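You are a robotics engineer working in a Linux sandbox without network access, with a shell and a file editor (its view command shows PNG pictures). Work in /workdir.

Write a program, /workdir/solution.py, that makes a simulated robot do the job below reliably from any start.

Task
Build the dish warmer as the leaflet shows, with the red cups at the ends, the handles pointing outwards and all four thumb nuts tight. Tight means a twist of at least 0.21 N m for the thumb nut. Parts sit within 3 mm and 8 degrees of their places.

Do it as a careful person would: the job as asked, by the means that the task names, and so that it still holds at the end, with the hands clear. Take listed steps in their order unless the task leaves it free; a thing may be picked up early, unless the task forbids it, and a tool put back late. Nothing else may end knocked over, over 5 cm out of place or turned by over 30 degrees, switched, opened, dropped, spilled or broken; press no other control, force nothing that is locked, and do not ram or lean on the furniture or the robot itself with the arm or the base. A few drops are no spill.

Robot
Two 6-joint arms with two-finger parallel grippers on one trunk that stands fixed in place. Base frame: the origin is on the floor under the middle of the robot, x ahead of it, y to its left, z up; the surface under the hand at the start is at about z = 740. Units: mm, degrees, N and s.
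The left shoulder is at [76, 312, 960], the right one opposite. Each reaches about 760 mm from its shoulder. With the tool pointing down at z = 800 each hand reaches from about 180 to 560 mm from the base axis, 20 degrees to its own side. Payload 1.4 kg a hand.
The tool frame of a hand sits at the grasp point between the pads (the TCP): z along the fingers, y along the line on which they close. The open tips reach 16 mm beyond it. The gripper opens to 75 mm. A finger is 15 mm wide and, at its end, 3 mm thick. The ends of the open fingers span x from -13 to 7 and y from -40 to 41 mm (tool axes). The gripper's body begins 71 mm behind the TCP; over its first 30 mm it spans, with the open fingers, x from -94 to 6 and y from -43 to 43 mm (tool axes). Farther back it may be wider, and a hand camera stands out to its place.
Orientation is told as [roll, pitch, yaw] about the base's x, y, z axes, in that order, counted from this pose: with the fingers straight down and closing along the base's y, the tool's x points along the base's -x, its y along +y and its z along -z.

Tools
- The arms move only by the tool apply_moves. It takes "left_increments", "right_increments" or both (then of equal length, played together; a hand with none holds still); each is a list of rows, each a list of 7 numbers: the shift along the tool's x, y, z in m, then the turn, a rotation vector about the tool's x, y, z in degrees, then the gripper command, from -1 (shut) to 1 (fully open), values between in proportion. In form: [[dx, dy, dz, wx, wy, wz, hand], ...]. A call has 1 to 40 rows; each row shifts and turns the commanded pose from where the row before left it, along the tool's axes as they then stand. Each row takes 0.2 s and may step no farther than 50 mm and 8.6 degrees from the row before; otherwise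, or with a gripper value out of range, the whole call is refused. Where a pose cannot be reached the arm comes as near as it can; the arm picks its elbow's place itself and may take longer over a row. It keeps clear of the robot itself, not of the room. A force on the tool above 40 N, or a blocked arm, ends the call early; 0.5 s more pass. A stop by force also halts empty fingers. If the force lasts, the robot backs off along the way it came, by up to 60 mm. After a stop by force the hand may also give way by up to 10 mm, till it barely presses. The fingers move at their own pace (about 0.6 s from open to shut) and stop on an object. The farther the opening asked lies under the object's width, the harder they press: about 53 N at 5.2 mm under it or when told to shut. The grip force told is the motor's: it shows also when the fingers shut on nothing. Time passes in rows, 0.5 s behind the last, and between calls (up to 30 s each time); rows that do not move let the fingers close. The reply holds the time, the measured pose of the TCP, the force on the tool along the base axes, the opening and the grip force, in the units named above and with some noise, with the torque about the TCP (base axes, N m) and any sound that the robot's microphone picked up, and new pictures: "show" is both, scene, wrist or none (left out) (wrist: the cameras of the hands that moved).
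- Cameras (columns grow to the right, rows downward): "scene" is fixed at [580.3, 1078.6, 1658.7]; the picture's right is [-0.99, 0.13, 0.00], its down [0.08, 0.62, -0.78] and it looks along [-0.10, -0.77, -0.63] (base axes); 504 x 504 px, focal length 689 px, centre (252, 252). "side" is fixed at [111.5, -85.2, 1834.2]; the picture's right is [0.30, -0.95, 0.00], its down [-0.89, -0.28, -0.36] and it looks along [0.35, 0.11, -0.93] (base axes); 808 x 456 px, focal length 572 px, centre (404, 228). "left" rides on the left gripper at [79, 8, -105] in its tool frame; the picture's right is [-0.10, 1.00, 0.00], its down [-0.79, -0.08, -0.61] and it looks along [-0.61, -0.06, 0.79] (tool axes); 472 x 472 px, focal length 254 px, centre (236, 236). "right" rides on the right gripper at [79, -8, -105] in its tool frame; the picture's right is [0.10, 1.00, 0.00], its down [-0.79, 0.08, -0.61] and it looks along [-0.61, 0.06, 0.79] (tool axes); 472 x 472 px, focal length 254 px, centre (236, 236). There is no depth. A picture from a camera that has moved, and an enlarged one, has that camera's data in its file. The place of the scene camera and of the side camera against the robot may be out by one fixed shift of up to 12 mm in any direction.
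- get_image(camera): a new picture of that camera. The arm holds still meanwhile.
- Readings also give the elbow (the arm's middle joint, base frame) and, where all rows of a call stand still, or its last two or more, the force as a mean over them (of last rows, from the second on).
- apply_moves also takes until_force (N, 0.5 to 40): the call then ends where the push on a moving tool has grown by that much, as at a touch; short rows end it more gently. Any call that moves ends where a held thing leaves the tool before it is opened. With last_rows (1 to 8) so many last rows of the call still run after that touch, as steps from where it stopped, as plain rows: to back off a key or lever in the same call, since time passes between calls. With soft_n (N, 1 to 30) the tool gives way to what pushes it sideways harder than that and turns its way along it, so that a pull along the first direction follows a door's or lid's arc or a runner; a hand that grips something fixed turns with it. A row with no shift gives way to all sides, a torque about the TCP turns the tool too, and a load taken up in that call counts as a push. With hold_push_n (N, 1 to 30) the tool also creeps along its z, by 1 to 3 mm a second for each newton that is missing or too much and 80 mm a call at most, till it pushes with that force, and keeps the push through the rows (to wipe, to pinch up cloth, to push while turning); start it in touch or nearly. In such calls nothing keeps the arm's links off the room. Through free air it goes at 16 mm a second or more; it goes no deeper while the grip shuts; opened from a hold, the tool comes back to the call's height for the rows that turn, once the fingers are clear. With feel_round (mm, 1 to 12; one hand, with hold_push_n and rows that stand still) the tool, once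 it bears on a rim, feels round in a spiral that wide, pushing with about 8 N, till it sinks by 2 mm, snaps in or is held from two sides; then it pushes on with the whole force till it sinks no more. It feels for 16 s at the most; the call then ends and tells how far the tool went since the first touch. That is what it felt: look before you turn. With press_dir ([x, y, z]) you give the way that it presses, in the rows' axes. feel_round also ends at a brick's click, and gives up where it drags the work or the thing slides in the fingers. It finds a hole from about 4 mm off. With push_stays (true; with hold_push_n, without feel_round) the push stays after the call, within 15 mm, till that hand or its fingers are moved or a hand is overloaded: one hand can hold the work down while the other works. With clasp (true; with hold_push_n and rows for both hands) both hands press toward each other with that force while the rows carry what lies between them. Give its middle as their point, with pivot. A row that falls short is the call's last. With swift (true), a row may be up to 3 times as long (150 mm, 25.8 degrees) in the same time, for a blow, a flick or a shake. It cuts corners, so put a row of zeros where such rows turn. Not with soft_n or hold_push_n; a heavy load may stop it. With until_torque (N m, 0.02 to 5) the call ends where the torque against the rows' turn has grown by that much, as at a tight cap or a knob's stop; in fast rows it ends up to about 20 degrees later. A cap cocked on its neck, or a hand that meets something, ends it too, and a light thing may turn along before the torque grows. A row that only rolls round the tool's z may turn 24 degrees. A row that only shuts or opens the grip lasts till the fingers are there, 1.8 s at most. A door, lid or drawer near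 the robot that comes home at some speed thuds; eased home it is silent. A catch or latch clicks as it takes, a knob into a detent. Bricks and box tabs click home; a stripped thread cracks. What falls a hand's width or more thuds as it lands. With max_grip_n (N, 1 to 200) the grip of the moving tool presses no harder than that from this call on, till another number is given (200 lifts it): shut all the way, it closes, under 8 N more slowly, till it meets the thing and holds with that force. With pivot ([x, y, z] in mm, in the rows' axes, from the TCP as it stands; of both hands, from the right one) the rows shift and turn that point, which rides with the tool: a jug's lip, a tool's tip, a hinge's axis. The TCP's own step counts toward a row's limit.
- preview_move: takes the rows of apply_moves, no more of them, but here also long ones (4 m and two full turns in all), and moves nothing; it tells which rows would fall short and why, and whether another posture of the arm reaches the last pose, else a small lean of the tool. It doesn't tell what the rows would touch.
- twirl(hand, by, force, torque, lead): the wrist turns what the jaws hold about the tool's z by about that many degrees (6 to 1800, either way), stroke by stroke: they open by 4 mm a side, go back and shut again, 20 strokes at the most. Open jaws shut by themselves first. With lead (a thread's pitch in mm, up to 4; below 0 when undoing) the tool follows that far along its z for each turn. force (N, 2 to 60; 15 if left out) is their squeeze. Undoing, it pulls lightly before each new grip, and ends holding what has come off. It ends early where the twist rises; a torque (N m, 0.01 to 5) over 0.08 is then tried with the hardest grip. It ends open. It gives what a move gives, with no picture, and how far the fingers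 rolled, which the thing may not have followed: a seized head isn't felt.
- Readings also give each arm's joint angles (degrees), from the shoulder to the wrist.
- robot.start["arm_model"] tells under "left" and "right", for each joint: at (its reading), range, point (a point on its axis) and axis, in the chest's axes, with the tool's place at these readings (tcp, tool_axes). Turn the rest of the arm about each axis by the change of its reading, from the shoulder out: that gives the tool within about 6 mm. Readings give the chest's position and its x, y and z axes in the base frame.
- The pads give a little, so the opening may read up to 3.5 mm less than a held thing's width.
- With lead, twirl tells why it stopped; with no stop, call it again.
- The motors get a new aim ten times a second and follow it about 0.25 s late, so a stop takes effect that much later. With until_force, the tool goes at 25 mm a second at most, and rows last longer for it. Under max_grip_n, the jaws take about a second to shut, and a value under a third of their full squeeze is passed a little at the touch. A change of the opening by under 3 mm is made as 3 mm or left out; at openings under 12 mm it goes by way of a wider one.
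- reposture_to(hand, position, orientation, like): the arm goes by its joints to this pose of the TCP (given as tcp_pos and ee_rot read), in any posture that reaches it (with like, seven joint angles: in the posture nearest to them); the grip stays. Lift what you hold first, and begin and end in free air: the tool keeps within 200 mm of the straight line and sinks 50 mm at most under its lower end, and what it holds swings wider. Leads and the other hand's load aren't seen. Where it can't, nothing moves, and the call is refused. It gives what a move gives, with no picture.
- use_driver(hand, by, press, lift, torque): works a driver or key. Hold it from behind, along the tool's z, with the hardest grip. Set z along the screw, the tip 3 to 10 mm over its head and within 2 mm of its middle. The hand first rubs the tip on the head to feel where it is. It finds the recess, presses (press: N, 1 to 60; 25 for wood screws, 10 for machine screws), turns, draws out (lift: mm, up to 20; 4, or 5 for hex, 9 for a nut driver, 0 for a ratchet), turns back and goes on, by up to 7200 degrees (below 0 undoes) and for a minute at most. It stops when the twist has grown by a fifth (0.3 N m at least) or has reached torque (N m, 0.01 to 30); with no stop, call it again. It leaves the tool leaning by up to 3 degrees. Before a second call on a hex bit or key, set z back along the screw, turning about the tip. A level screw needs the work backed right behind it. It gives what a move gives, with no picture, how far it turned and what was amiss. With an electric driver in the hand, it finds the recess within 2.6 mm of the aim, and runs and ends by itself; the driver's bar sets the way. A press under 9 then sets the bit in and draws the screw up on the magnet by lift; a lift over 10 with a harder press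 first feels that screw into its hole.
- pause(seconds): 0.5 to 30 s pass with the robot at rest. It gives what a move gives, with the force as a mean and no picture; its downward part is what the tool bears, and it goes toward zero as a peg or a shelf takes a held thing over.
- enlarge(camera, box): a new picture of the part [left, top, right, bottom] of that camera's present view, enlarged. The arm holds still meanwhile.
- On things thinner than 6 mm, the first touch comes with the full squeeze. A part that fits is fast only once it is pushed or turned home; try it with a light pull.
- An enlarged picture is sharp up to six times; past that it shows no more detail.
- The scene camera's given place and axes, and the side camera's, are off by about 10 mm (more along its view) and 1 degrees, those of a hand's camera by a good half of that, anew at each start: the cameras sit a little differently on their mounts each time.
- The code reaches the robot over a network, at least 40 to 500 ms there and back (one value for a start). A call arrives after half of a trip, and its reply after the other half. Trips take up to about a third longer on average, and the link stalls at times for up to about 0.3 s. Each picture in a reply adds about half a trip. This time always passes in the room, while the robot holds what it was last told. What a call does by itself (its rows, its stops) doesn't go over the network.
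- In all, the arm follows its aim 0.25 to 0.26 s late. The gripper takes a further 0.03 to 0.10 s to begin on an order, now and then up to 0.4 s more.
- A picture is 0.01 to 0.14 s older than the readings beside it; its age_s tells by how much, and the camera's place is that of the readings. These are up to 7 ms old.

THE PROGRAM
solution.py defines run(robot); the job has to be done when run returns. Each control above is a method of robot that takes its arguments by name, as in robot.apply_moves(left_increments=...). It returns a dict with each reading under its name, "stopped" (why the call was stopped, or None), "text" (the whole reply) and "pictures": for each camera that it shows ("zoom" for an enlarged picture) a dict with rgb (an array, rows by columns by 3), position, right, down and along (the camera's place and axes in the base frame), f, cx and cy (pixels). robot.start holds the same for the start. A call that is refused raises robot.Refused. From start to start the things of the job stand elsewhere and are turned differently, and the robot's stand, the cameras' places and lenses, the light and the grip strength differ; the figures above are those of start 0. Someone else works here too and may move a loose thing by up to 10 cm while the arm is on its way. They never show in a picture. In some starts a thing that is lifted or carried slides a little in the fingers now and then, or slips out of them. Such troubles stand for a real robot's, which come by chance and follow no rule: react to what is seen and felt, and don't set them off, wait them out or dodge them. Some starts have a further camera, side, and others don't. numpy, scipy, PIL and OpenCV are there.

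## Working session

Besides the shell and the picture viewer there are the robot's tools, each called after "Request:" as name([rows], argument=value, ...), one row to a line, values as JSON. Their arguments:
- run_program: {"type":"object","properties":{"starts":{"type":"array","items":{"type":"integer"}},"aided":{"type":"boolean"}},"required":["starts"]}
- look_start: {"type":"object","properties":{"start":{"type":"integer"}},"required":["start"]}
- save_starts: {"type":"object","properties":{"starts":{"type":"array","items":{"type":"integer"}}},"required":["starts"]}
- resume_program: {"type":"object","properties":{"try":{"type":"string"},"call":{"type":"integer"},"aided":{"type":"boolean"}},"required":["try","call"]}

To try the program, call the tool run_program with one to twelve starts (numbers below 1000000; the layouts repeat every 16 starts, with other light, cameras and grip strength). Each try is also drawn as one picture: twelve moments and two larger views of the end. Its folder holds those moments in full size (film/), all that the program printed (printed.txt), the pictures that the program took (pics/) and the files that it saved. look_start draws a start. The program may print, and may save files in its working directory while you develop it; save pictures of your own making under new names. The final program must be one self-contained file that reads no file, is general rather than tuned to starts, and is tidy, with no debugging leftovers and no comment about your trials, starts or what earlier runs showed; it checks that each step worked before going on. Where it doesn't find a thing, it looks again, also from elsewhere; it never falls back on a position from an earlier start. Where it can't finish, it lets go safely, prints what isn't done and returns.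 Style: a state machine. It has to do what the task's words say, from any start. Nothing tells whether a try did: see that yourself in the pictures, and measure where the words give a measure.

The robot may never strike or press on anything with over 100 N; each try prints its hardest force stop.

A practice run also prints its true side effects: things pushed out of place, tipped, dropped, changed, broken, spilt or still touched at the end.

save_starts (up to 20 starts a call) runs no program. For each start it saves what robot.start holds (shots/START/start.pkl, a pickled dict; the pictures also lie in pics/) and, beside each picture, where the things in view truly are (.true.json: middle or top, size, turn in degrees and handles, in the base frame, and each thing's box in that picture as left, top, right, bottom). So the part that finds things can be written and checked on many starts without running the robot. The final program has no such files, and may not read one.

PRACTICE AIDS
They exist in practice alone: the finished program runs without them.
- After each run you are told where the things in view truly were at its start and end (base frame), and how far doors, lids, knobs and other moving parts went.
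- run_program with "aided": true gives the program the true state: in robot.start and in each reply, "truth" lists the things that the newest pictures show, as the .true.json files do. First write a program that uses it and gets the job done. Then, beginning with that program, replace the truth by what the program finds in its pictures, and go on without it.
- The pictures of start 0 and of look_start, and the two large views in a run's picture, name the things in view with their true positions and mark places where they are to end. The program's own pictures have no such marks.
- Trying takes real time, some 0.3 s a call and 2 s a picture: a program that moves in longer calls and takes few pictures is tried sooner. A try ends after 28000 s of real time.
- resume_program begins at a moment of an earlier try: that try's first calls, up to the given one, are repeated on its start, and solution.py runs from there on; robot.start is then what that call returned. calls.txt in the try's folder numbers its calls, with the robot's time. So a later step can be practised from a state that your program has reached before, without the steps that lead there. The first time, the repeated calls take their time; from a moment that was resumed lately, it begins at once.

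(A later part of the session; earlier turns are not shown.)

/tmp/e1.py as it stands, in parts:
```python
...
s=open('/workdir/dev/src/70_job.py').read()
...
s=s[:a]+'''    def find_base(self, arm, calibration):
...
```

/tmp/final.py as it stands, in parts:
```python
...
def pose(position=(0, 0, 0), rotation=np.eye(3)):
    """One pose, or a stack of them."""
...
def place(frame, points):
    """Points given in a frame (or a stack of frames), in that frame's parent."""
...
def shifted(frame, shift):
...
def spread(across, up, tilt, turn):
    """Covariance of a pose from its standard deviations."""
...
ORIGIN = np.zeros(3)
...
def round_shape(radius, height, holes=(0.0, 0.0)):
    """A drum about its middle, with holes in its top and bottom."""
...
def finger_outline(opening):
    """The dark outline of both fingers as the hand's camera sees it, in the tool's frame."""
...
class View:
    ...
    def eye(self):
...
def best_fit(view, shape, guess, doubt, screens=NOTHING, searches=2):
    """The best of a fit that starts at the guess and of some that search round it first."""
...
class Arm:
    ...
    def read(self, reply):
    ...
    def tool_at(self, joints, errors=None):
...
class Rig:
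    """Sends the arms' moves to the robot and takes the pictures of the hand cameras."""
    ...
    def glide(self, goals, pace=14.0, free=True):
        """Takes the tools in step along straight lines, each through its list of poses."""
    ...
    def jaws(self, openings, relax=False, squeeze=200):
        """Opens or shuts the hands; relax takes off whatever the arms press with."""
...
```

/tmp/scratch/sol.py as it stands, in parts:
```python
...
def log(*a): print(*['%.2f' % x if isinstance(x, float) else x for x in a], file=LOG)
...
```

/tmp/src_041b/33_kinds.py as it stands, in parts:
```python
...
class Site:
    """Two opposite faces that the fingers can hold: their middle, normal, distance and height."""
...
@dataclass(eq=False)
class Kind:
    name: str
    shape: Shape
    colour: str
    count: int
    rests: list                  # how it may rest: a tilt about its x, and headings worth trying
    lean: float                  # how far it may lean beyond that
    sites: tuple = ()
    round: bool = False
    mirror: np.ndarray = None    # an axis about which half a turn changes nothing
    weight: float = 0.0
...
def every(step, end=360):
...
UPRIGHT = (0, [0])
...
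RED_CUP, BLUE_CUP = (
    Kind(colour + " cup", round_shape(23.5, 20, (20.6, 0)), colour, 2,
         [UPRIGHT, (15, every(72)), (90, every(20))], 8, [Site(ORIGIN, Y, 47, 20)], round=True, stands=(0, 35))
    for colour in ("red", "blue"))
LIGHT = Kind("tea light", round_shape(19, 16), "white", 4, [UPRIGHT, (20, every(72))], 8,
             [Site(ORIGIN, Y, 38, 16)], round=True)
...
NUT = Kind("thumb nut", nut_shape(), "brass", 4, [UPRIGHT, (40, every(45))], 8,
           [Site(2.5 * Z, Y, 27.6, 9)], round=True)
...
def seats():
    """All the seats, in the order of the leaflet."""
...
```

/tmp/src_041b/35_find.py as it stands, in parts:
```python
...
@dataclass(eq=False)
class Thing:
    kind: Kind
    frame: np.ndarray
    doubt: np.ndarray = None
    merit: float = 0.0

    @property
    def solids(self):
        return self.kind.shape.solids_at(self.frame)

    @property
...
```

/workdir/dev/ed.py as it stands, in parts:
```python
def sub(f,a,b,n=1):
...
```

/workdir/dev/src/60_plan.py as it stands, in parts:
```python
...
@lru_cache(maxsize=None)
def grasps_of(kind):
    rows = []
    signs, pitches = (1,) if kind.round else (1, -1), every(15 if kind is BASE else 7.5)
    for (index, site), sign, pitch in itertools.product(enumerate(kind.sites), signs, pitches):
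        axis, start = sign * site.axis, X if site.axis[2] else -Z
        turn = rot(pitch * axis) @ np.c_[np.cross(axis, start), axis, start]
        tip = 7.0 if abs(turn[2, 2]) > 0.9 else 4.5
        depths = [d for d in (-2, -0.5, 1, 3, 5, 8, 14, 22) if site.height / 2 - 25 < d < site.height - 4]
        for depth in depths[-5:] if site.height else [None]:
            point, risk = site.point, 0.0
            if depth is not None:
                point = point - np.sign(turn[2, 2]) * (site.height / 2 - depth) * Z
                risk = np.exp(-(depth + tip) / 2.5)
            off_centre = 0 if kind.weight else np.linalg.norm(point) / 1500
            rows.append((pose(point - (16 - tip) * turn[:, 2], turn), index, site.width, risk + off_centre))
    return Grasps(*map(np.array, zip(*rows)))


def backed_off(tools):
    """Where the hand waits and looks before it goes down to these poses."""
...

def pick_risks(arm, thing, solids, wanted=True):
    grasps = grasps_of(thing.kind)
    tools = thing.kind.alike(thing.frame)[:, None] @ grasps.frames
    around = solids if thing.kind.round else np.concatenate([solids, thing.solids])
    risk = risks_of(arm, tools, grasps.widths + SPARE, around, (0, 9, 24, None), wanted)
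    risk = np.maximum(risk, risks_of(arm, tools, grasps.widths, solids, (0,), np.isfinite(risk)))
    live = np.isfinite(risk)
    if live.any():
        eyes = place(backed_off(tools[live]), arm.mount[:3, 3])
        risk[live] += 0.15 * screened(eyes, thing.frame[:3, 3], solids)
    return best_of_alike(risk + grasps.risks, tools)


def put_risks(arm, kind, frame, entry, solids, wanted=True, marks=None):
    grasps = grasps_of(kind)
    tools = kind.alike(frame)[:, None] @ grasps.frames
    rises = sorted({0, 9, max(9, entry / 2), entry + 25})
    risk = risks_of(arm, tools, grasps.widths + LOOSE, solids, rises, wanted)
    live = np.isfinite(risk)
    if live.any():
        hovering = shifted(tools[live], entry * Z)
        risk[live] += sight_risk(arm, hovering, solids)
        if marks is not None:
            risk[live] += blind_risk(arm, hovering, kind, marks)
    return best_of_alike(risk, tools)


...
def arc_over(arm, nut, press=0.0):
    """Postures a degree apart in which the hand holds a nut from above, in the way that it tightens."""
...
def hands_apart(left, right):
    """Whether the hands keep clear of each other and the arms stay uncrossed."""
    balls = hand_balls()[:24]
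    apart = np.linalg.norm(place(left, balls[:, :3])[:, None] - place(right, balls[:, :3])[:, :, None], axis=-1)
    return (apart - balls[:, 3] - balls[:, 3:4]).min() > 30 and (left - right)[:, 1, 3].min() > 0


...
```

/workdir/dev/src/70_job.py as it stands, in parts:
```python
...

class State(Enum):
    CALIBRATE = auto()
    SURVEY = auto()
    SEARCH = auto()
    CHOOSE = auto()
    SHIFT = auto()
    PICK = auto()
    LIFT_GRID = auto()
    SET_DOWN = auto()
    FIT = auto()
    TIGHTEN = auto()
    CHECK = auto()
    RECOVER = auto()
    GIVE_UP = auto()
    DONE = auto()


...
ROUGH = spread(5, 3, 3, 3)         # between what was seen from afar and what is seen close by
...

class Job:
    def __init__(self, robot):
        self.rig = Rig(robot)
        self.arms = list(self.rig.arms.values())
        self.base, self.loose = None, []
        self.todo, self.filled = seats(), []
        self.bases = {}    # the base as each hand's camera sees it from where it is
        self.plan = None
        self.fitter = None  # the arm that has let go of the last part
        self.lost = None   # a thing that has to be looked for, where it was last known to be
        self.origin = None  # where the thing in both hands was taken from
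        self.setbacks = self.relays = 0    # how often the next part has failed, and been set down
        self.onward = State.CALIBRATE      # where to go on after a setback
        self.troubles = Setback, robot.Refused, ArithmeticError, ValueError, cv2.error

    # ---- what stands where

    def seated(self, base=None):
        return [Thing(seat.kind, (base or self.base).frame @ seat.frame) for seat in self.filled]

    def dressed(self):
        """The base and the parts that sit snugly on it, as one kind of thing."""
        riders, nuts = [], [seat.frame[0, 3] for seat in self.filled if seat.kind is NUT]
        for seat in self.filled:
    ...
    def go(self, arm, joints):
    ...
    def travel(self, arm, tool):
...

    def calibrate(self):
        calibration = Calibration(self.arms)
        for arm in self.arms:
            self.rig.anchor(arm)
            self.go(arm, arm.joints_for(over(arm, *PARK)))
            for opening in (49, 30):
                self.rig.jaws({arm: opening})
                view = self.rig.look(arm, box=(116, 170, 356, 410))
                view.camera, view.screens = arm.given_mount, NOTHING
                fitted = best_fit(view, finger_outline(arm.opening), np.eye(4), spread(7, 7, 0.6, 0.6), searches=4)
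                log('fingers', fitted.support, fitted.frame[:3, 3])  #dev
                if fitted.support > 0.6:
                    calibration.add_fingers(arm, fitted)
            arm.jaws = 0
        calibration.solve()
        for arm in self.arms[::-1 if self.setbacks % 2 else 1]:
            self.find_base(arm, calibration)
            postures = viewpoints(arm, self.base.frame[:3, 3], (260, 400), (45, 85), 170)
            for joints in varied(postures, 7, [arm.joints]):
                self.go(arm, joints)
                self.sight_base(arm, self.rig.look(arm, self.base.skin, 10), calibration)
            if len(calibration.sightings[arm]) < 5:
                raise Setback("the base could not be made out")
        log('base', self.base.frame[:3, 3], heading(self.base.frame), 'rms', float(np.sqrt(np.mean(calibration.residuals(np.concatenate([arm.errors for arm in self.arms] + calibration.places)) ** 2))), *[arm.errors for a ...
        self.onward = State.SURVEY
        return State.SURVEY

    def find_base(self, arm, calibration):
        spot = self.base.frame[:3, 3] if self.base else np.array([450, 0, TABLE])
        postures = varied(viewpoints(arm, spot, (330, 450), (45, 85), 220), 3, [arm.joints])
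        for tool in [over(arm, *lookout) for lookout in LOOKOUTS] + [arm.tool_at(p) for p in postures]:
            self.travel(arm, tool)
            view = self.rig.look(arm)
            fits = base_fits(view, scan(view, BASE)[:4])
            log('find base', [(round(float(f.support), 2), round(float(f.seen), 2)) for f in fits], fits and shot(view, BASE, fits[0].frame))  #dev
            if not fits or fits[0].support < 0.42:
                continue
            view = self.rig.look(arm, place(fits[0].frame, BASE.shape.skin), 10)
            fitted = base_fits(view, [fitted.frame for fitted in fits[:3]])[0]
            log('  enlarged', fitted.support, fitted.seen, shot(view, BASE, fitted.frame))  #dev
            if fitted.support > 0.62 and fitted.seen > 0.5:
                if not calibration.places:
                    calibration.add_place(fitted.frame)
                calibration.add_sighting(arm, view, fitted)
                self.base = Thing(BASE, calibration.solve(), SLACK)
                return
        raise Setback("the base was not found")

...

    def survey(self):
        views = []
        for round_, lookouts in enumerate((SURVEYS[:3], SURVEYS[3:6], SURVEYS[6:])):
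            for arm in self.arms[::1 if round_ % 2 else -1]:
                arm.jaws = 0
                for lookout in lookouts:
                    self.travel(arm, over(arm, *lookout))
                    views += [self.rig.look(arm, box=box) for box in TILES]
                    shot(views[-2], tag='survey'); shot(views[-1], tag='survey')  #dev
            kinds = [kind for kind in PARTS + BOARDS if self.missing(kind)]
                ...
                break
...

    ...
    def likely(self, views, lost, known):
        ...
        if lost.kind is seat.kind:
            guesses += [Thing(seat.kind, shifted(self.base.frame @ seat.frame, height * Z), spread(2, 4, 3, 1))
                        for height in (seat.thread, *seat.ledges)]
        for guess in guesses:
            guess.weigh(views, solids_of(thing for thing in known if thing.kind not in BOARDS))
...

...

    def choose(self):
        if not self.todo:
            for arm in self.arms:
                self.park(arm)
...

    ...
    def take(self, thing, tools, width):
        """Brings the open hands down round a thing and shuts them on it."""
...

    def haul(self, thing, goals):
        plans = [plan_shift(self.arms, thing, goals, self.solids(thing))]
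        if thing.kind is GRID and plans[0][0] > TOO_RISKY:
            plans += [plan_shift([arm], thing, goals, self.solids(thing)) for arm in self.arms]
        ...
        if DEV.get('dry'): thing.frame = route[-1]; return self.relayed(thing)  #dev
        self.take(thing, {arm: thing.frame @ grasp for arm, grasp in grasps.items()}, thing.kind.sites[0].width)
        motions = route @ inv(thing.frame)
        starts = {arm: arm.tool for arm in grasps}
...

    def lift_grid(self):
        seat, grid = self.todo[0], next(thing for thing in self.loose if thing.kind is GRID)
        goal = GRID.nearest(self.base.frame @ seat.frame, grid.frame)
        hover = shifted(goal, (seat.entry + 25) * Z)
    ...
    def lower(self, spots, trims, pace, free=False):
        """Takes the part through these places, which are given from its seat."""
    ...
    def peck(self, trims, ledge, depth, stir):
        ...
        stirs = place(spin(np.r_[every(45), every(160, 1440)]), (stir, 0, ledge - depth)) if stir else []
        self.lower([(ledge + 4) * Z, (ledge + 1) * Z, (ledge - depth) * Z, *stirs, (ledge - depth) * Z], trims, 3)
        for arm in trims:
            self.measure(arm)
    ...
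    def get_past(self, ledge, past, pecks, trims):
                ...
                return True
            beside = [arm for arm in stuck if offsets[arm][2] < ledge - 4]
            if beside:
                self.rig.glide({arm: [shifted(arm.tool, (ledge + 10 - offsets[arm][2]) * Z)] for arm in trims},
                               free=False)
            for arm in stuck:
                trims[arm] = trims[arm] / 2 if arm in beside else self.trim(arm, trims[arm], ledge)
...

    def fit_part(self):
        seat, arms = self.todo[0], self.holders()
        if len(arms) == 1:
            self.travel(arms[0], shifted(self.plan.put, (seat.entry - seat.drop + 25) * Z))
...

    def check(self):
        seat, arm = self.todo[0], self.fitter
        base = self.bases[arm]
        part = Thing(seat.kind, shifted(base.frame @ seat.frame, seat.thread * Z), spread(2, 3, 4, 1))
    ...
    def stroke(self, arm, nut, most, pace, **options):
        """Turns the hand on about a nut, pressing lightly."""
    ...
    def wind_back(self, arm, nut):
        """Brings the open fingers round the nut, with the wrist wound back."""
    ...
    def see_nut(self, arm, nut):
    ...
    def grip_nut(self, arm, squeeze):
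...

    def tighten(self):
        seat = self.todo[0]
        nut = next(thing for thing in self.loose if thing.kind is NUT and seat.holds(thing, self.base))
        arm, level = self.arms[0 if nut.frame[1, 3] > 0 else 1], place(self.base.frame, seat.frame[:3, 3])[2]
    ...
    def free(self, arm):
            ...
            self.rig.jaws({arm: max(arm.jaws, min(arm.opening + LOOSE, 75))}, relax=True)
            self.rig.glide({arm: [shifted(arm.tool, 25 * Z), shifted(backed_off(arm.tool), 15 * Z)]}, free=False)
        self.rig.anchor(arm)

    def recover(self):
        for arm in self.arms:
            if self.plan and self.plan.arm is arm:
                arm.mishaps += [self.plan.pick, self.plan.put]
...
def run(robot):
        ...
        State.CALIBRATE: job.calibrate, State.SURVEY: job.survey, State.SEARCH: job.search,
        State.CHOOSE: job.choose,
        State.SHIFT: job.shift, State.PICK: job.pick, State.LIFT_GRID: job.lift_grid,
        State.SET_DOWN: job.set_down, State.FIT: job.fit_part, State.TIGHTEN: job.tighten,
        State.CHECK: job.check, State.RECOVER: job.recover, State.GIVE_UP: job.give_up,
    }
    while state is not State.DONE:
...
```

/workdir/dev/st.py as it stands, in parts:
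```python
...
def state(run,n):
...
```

```bash
cd /workdir; grep -A3 -B12 "wrench" runs/041_start143/log.txt | grep -v " miss \|track" | cut -c1-140 | head -90
```

```text
    stroked 113.53 0.14 26.30 False
    nut height -1.61 in tool [ 1.52  1.04 14.91]
    stroked 113.05 0.30 26.80 True
    nut height -1.91 in tool [ 0.56  0.85 14.69]
    wrench moved 1.4 twist 0.46 w 26.60 59.10
    wrench moved 1.9 twist 0.45 w 26.60 58.70
    wrench moved 1.0 twist 0.40 w 26.60 58.60
    wrench moved 1.9 twist 0.39 w 26.50 59.30
    wrench moved 2.0 twist 0.34 w 26.50 59.10
    wrench moved 3.2 twist 0.38 w 26.30 59.00
    wrench moved 2.4 twist 0.42 w 26.10 59.10
    wrench moved 1.6 twist 0.55 w 25.90 59.10
== CHOOSE call 606 t 1141.10 cpu 71.23
  plan thumb nut right 0.06 direct [ 439. -399.  755.] lean 0/0 put [303. 112. 859.]
--
    stroked 114.04 0.09 26.80 False
    nut height -1.00 in tool [ 0.78 -0.39 14.28]
    !! apply_moves stopped in row 21 (left hand): the torque grew by the amount asked; the commanded pose is now the measured one | left joi
    stroked 93.40 -0.05 46.40 True
    nut height -2.05 in tool [ 2.02  0.15 14.69]
    wrench moved 2.4 twist 0.30 w 26.60 58.80
    wrench moved 2.5 twist 0.35 w 26.60 58.90
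    wrench moved 1.9 twist 0.38 w 26.60 59.00
    wrench moved 2.4 twist 0.33 w 26.50 59.20
    wrench moved 2.2 twist 0.32 w 26.50 59.00
    wrench moved 3.3 twist 0.33 w 26.30 59.30
    wrench moved 2.7 twist 0.41 w 26.30 59.20
    wrench moved 2.4 twist 0.42 w 26.10 59.30
    wrench moved 2.0 twist 0.49 w 26.10 58.80
== CHOOSE call 716 t 1357.50 cpu 77.12
  plan thumb nut right 0.04 direct [ 463. -321.  755.] lean 0/0 put [ 396. -178.  859.]
--
    stroked 114.31 0.11 26.80 False
    nut height -0.80 in tool [ 0.21  1.72 15.81]
    !! apply_moves stopped in row 17 (right hand): the held thing left the tool; the commanded pose is now the measured one | right joints a
    stroked 45.78 0.01 45.70 True
    nut height -1.63 in tool [ 0.54 -0.36 14.23]
    wrench moved 0.6 twist 0.54 w 26.60 59.30
== CHOOSE call 820 t 1558.80 cpu 84.77
  plan thumb nut right 0.04 direct [ 444. -465.  755.] lean 0/0 put [ 305. -182.  859.]
--
    nut height -0.74 in tool [ 2.24 -0.42 12.92]
    stroked 112.30 0.42 26.10 True
    nut height -1.35 in tool [ 0.92 -0.28 13.87]
    wrench moved 1.7 twist 0.36 w 26.10 59.20
    wrench moved 1.8 twist 0.47 w 25.90 59.00
    wrench moved 0.6 twist 0.43 w 25.90 59.20
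    wrench moved 0.9 twist 0.49 w 25.90 58.20
== CHOOSE call 914 t 1752.30 cpu 91.55
```

```bash
cd /workdir; cat > /tmp/e.py <<'E'
exec(open('/workdir/dev/ed.py').read())
sub('33_kinds.py','''    Kind(colour + " cup", round_shape(23.5, 20, (20.6, 0)), colour, 2,
         [UPRIGHT, (15, every(72)), (90, every(20))], 8, [Site(ORIGIN, Y, 47, 20)], round=True, stands=(0, 35))
    for colour in ("red", "blue"))''','''    Kind(colour + " cup", round_shape(23.5, 20, (20.6, 0)), colour, 2,
         [UPRIGHT, (15, every(72)), (90, every(20))], 8, [Site(ORIGIN, Y, 47, 20)],
         round=True, stands=(0, 35))
    for colour in ("red", "blue"))''')
sub('33_kinds.py','''class Kind:
''','''class Kind:
    """A kind of thing: how it looks, how it lies and where it can be held."""
''')
sub('35_find.py','''class Thing:
''','''class Thing:
    """One thing: its pose, the covariance of that pose, and how well the pictures bear it out."""
''')
sub('60_plan.py','''    apart = np.linalg.norm(place(left, balls[:, :3])[:, None] - place(right, balls[:, :3])[:, :, None], axis=-1)
''','''    ours, theirs = place(left, balls[:, :3]), place(right, balls[:, :3])
    apart = np.linalg.norm(ours[:, None] - theirs[:, :, None], axis=-1)
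''')
sub('60_plan.py','''def grasps_of(kind):
''','''def grasps_of(kind):
    """The grasps at all of a kind's sites, from all round and at several depths."""
''')
sub('60_plan.py','''def pick_risks(arm, thing, solids, wanted=True):
''','''def pick_risks(arm, thing, solids, wanted=True):
    """For each grasp, the risk of taking the thing with it and the tool's pose."""
''')
sub('60_plan.py','''def put_risks(arm, kind, frame, entry, solids, wanted=True, marks=None):
''','''def put_risks(arm, kind, frame, entry, solids, wanted=True, marks=None):
    """For each grasp, the risk of putting a thing into this pose with it and the tool's pose."""
''')
sub('70_job.py','''class State(Enum):
    CALIBRATE = auto()
    SURVEY = auto()
    SEARCH = auto()
    CHOOSE = auto()
    SHIFT = auto()
    PICK = auto()
    LIFT_GRID = auto()
    SET_DOWN = auto()
    FIT = auto()
    TIGHTEN = auto()
    CHECK = auto()
    RECOVER = auto()
    GIVE_UP = auto()
    DONE = auto()
''','''class State(Enum):
    CALIBRATE = auto()    # learn the errors of the arms and their cameras, and find the base
    SURVEY = auto()       # look over the whole table for the parts
    SEARCH = auto()       # look for a thing that is not where it was
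    CHOOSE = auto()       # decide on the next step
    SHIFT = auto()        # bring the base to where both hands can work on it
    PICK = auto()         # take a part with one hand
    LIFT_GRID = auto()    # take the grid with both hands
    SET_DOWN = auto()     # put a part aside, or where it is better to take
    FIT = auto()          # put the held part into its seat
    CHECK = auto()        # see whether it sits there
    TIGHTEN = auto()      # screw a nut down till it is tight
    RECOVER = auto()      # get the hands free after a setback
    GIVE_UP = auto()      # let go of everything after too many setbacks
    DONE = auto()
''')
sub('70_job.py','''class Job:
    def __init__(self, robot):
        self.rig = Rig(robot)
        self.arms = list(self.rig.arms.values())
        self.base, self.loose = None, []
        self.todo, self.filled = seats(), []
        self.bases = {}    # the base as each hand's camera sees it from where it is
        self.plan = None
        self.fitter = None  # the arm that has let go of the last part
        self.lost = None   # a thing that has to be looked for, where it was last known to be
        self.origin = None  # where the thing in both hands was taken from
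        self.setbacks = self.relays = 0    # how often the next part has failed, and been set down
        self.onward = State.CALIBRATE      # where to go on after a setback
''','''class Job:
    """What is known about the things, and a method for each state that gives the next state."""

    def __init__(self, robot):
        self.rig = Rig(robot)
        self.arms = list(self.rig.arms.values())
        self.base, self.loose = None, []
        self.todo, self.filled = seats(), []
        self.plan = None
        self.bases = {}                    # the base as each hand's camera sees it from where it is
        self.fitter = None                 # the arm that has let go of the last part
        self.lost = None                   # a thing to look for, where it was last known to be
        self.origin = None                 # where the thing in both hands was taken from
        self.setbacks = self.relays = 0    # how often the next part has failed, and been set down
        self.onward = State.CALIBRATE      # where to go on after a setback
''')
sub('70_job.py','''                fitted = best_fit(view, finger_outline(arm.opening), np.eye(4), spread(7, 7, 0.6, 0.6), searches=4)
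''','''                fitted = best_fit(view, finger_outline(arm.opening), pose(), spread(7, 7, 0.6, 0.6),
                                  searches=4)
''')
sub('70_job.py','''    def calibrate(self):
''','''    def calibrate(self):
        """Lets each hand's camera see its own fingers, and the base from many sides."""
''')
sub('70_job.py','''    def find_base(self, arm, calibration):
''','''    def find_base(self, arm, calibration):
        """Looks for the base from one place after another, and makes sure in an enlarged picture."""
''')
sub('70_job.py','''    def survey(self):
''','''    def survey(self):
        """Looks at the table from ever more places till all the parts are found."""
''')
sub('70_job.py','''            guesses += [Thing(seat.kind, shifted(self.base.frame @ seat.frame, height * Z), spread(2, 4, 3, 1))
                        for height in (seat.thread, *seat.ledges)]
''','''            frames = shifted(self.base.frame @ seat.frame, np.outer([seat.thread, *seat.ledges], Z))
            guesses += [Thing(seat.kind, frame, spread(2, 4, 3, 1)) for frame in frames]
''')
sub('70_job.py','''    def choose(self):
''','''    def choose(self):
        """Sees first to what is lost or still held, then to the base, then to the next seat."""
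''')
sub('70_job.py','''    def haul(self, thing, goals):
''','''    def haul(self, thing, goals):
        """Moves the base or the grid towards the best of the goals, and looks where it has got to."""
''')
sub('70_job.py','''        self.take(thing, {arm: thing.frame @ grasp for arm, grasp in grasps.items()}, thing.kind.sites[0].width)
''','''        tools = {arm: thing.frame @ grasp for arm, grasp in grasps.items()}
        self.take(thing, tools, thing.kind.sites[0].width)
''')
sub('70_job.py','''    def lift_grid(self):
''','''    def lift_grid(self):
        """Carries the grid over the rods, or first draws it nearer if it is hard to reach."""
''')
sub('70_job.py','''        self.lower([(ledge + 4) * Z, (ledge + 1) * Z, (ledge - depth) * Z, *stirs, (ledge - depth) * Z], trims, 3)
''','''        pressed = (ledge - depth) * Z
        self.lower([(ledge + 4) * Z, (ledge + 1) * Z, pressed, *stirs, pressed], trims, 3)
''')
sub('70_job.py','''            beside = [arm for arm in stuck if offsets[arm][2] < ledge - 4]
            if beside:
                self.rig.glide({arm: [shifted(arm.tool, (ledge + 10 - offsets[arm][2]) * Z)] for arm in trims},
                               free=False)
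''','''            beside = [arm for arm in stuck if offsets[arm][2] < ledge - 4]
            if beside:    # the part has slid down outside what it is to go onto
                raised = {arm: [shifted(arm.tool, (ledge + 10 - z) * Z)] for arm, (_, _, z) in offsets.items()}
                self.rig.glide(raised, free=False)
''')
sub('70_job.py','''    def fit_part(self):
''','''    def fit_part(self):
        """Lines the part up over its seat by sight, gets it past the ledges and lets it go."""
''')
sub('70_job.py','''    def check(self):
''','''    def check(self):
        """Looks whether the part that was let go sits in its seat."""
''')
sub('70_job.py','''    def tighten(self):
''','''    def tighten(self):
        """Spins a nut on stroke by stroke till it is seen to be down, then twists it tight."""
''')
sub('70_job.py','''    def recover(self):
''','''    def recover(self):
        """Notes what has failed or been lost, and takes the hands clear."""
''')
sub('70_job.py','''            self.rig.glide({arm: [shifted(arm.tool, 25 * Z), shifted(backed_off(arm.tool), 15 * Z)]}, free=False)
''','''            way = [shifted(arm.tool, 25 * Z), shifted(backed_off(arm.tool), 15 * Z)]
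            self.rig.glide({arm: way}, free=False)
''')
sub('70_job.py','''        State.CHOOSE: job.choose,
        State.SHIFT: job.shift, State.PICK: job.pick, State.LIFT_GRID: job.lift_grid,
        State.SET_DOWN: job.set_down, State.FIT: job.fit_part, State.TIGHTEN: job.tighten,
        State.CHECK: job.check, State.RECOVER: job.recover, State.GIVE_UP: job.give_up,
''','''        State.CHOOSE: job.choose, State.SHIFT: job.shift, State.PICK: job.pick,
        State.LIFT_GRID: job.lift_grid, State.SET_DOWN: job.set_down, State.FIT: job.fit_part,
        State.CHECK: job.check, State.TIGHTEN: job.tighten, State.RECOVER: job.recover,
        State.GIVE_UP: job.give_up,
''')
E
python3 /tmp/e.py; cat > dev/audit.py <<'E'
_choose = Job.choose
def _audit(self):
    if not self.todo and not DEV.get('audited'):
        DEV['audited'] = True
        for seat in [s for s in self.filled if s.kind is NUT]:
            nut = Thing(NUT, self.base.frame @ seat.frame, ROUGH)
            arm = self.arms[0 if nut.frame[1, 3] > 0 else 1]; arm.jaws = 46
            self.travel(arm, shifted(arm.tool_at(arc_over(arm, nut.frame[:3, 3])[0]), 30 * Z))
            self.see_nut(arm, nut)
            self.rig.glide({arm: [arm.tool_at(arc_over(arm, nut.frame[:3, 3])[0])]}, 8)
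            self.wind_back(arm, nut); self.grip_nut(arm, 200); out = []
            for k in range(5):
                before = arm.joints[5]; self.stroke(arm, nut.frame[:3, 3], 2, 2); out.append('%.1f:%.2f' % (arm.joints[5] - before, arm.twist))
                if arm.twist > 0.36: break
            log('AUDIT', *out)
            self.rig.jaws({arm: 46}, relax=True); self.rig.glide({arm: [shifted(arm.tool, 40 * Z)]})
    return _choose(self)
Job.choose = _audit
E
dev/build.sh 99 dev/audit.py; python3 dev/dry.py runs/041_start134
```

```text
2531 solution.py
041_start134 L6 OK 13s HAUL base x2 0.19 (330,0,-90) h40; pillar l 0.41 38/52 relay; grid 1.49; HAUL grid x2 0.89 (520,-20,90) h8; grid 0.28; handle r 0.41 30/30
```

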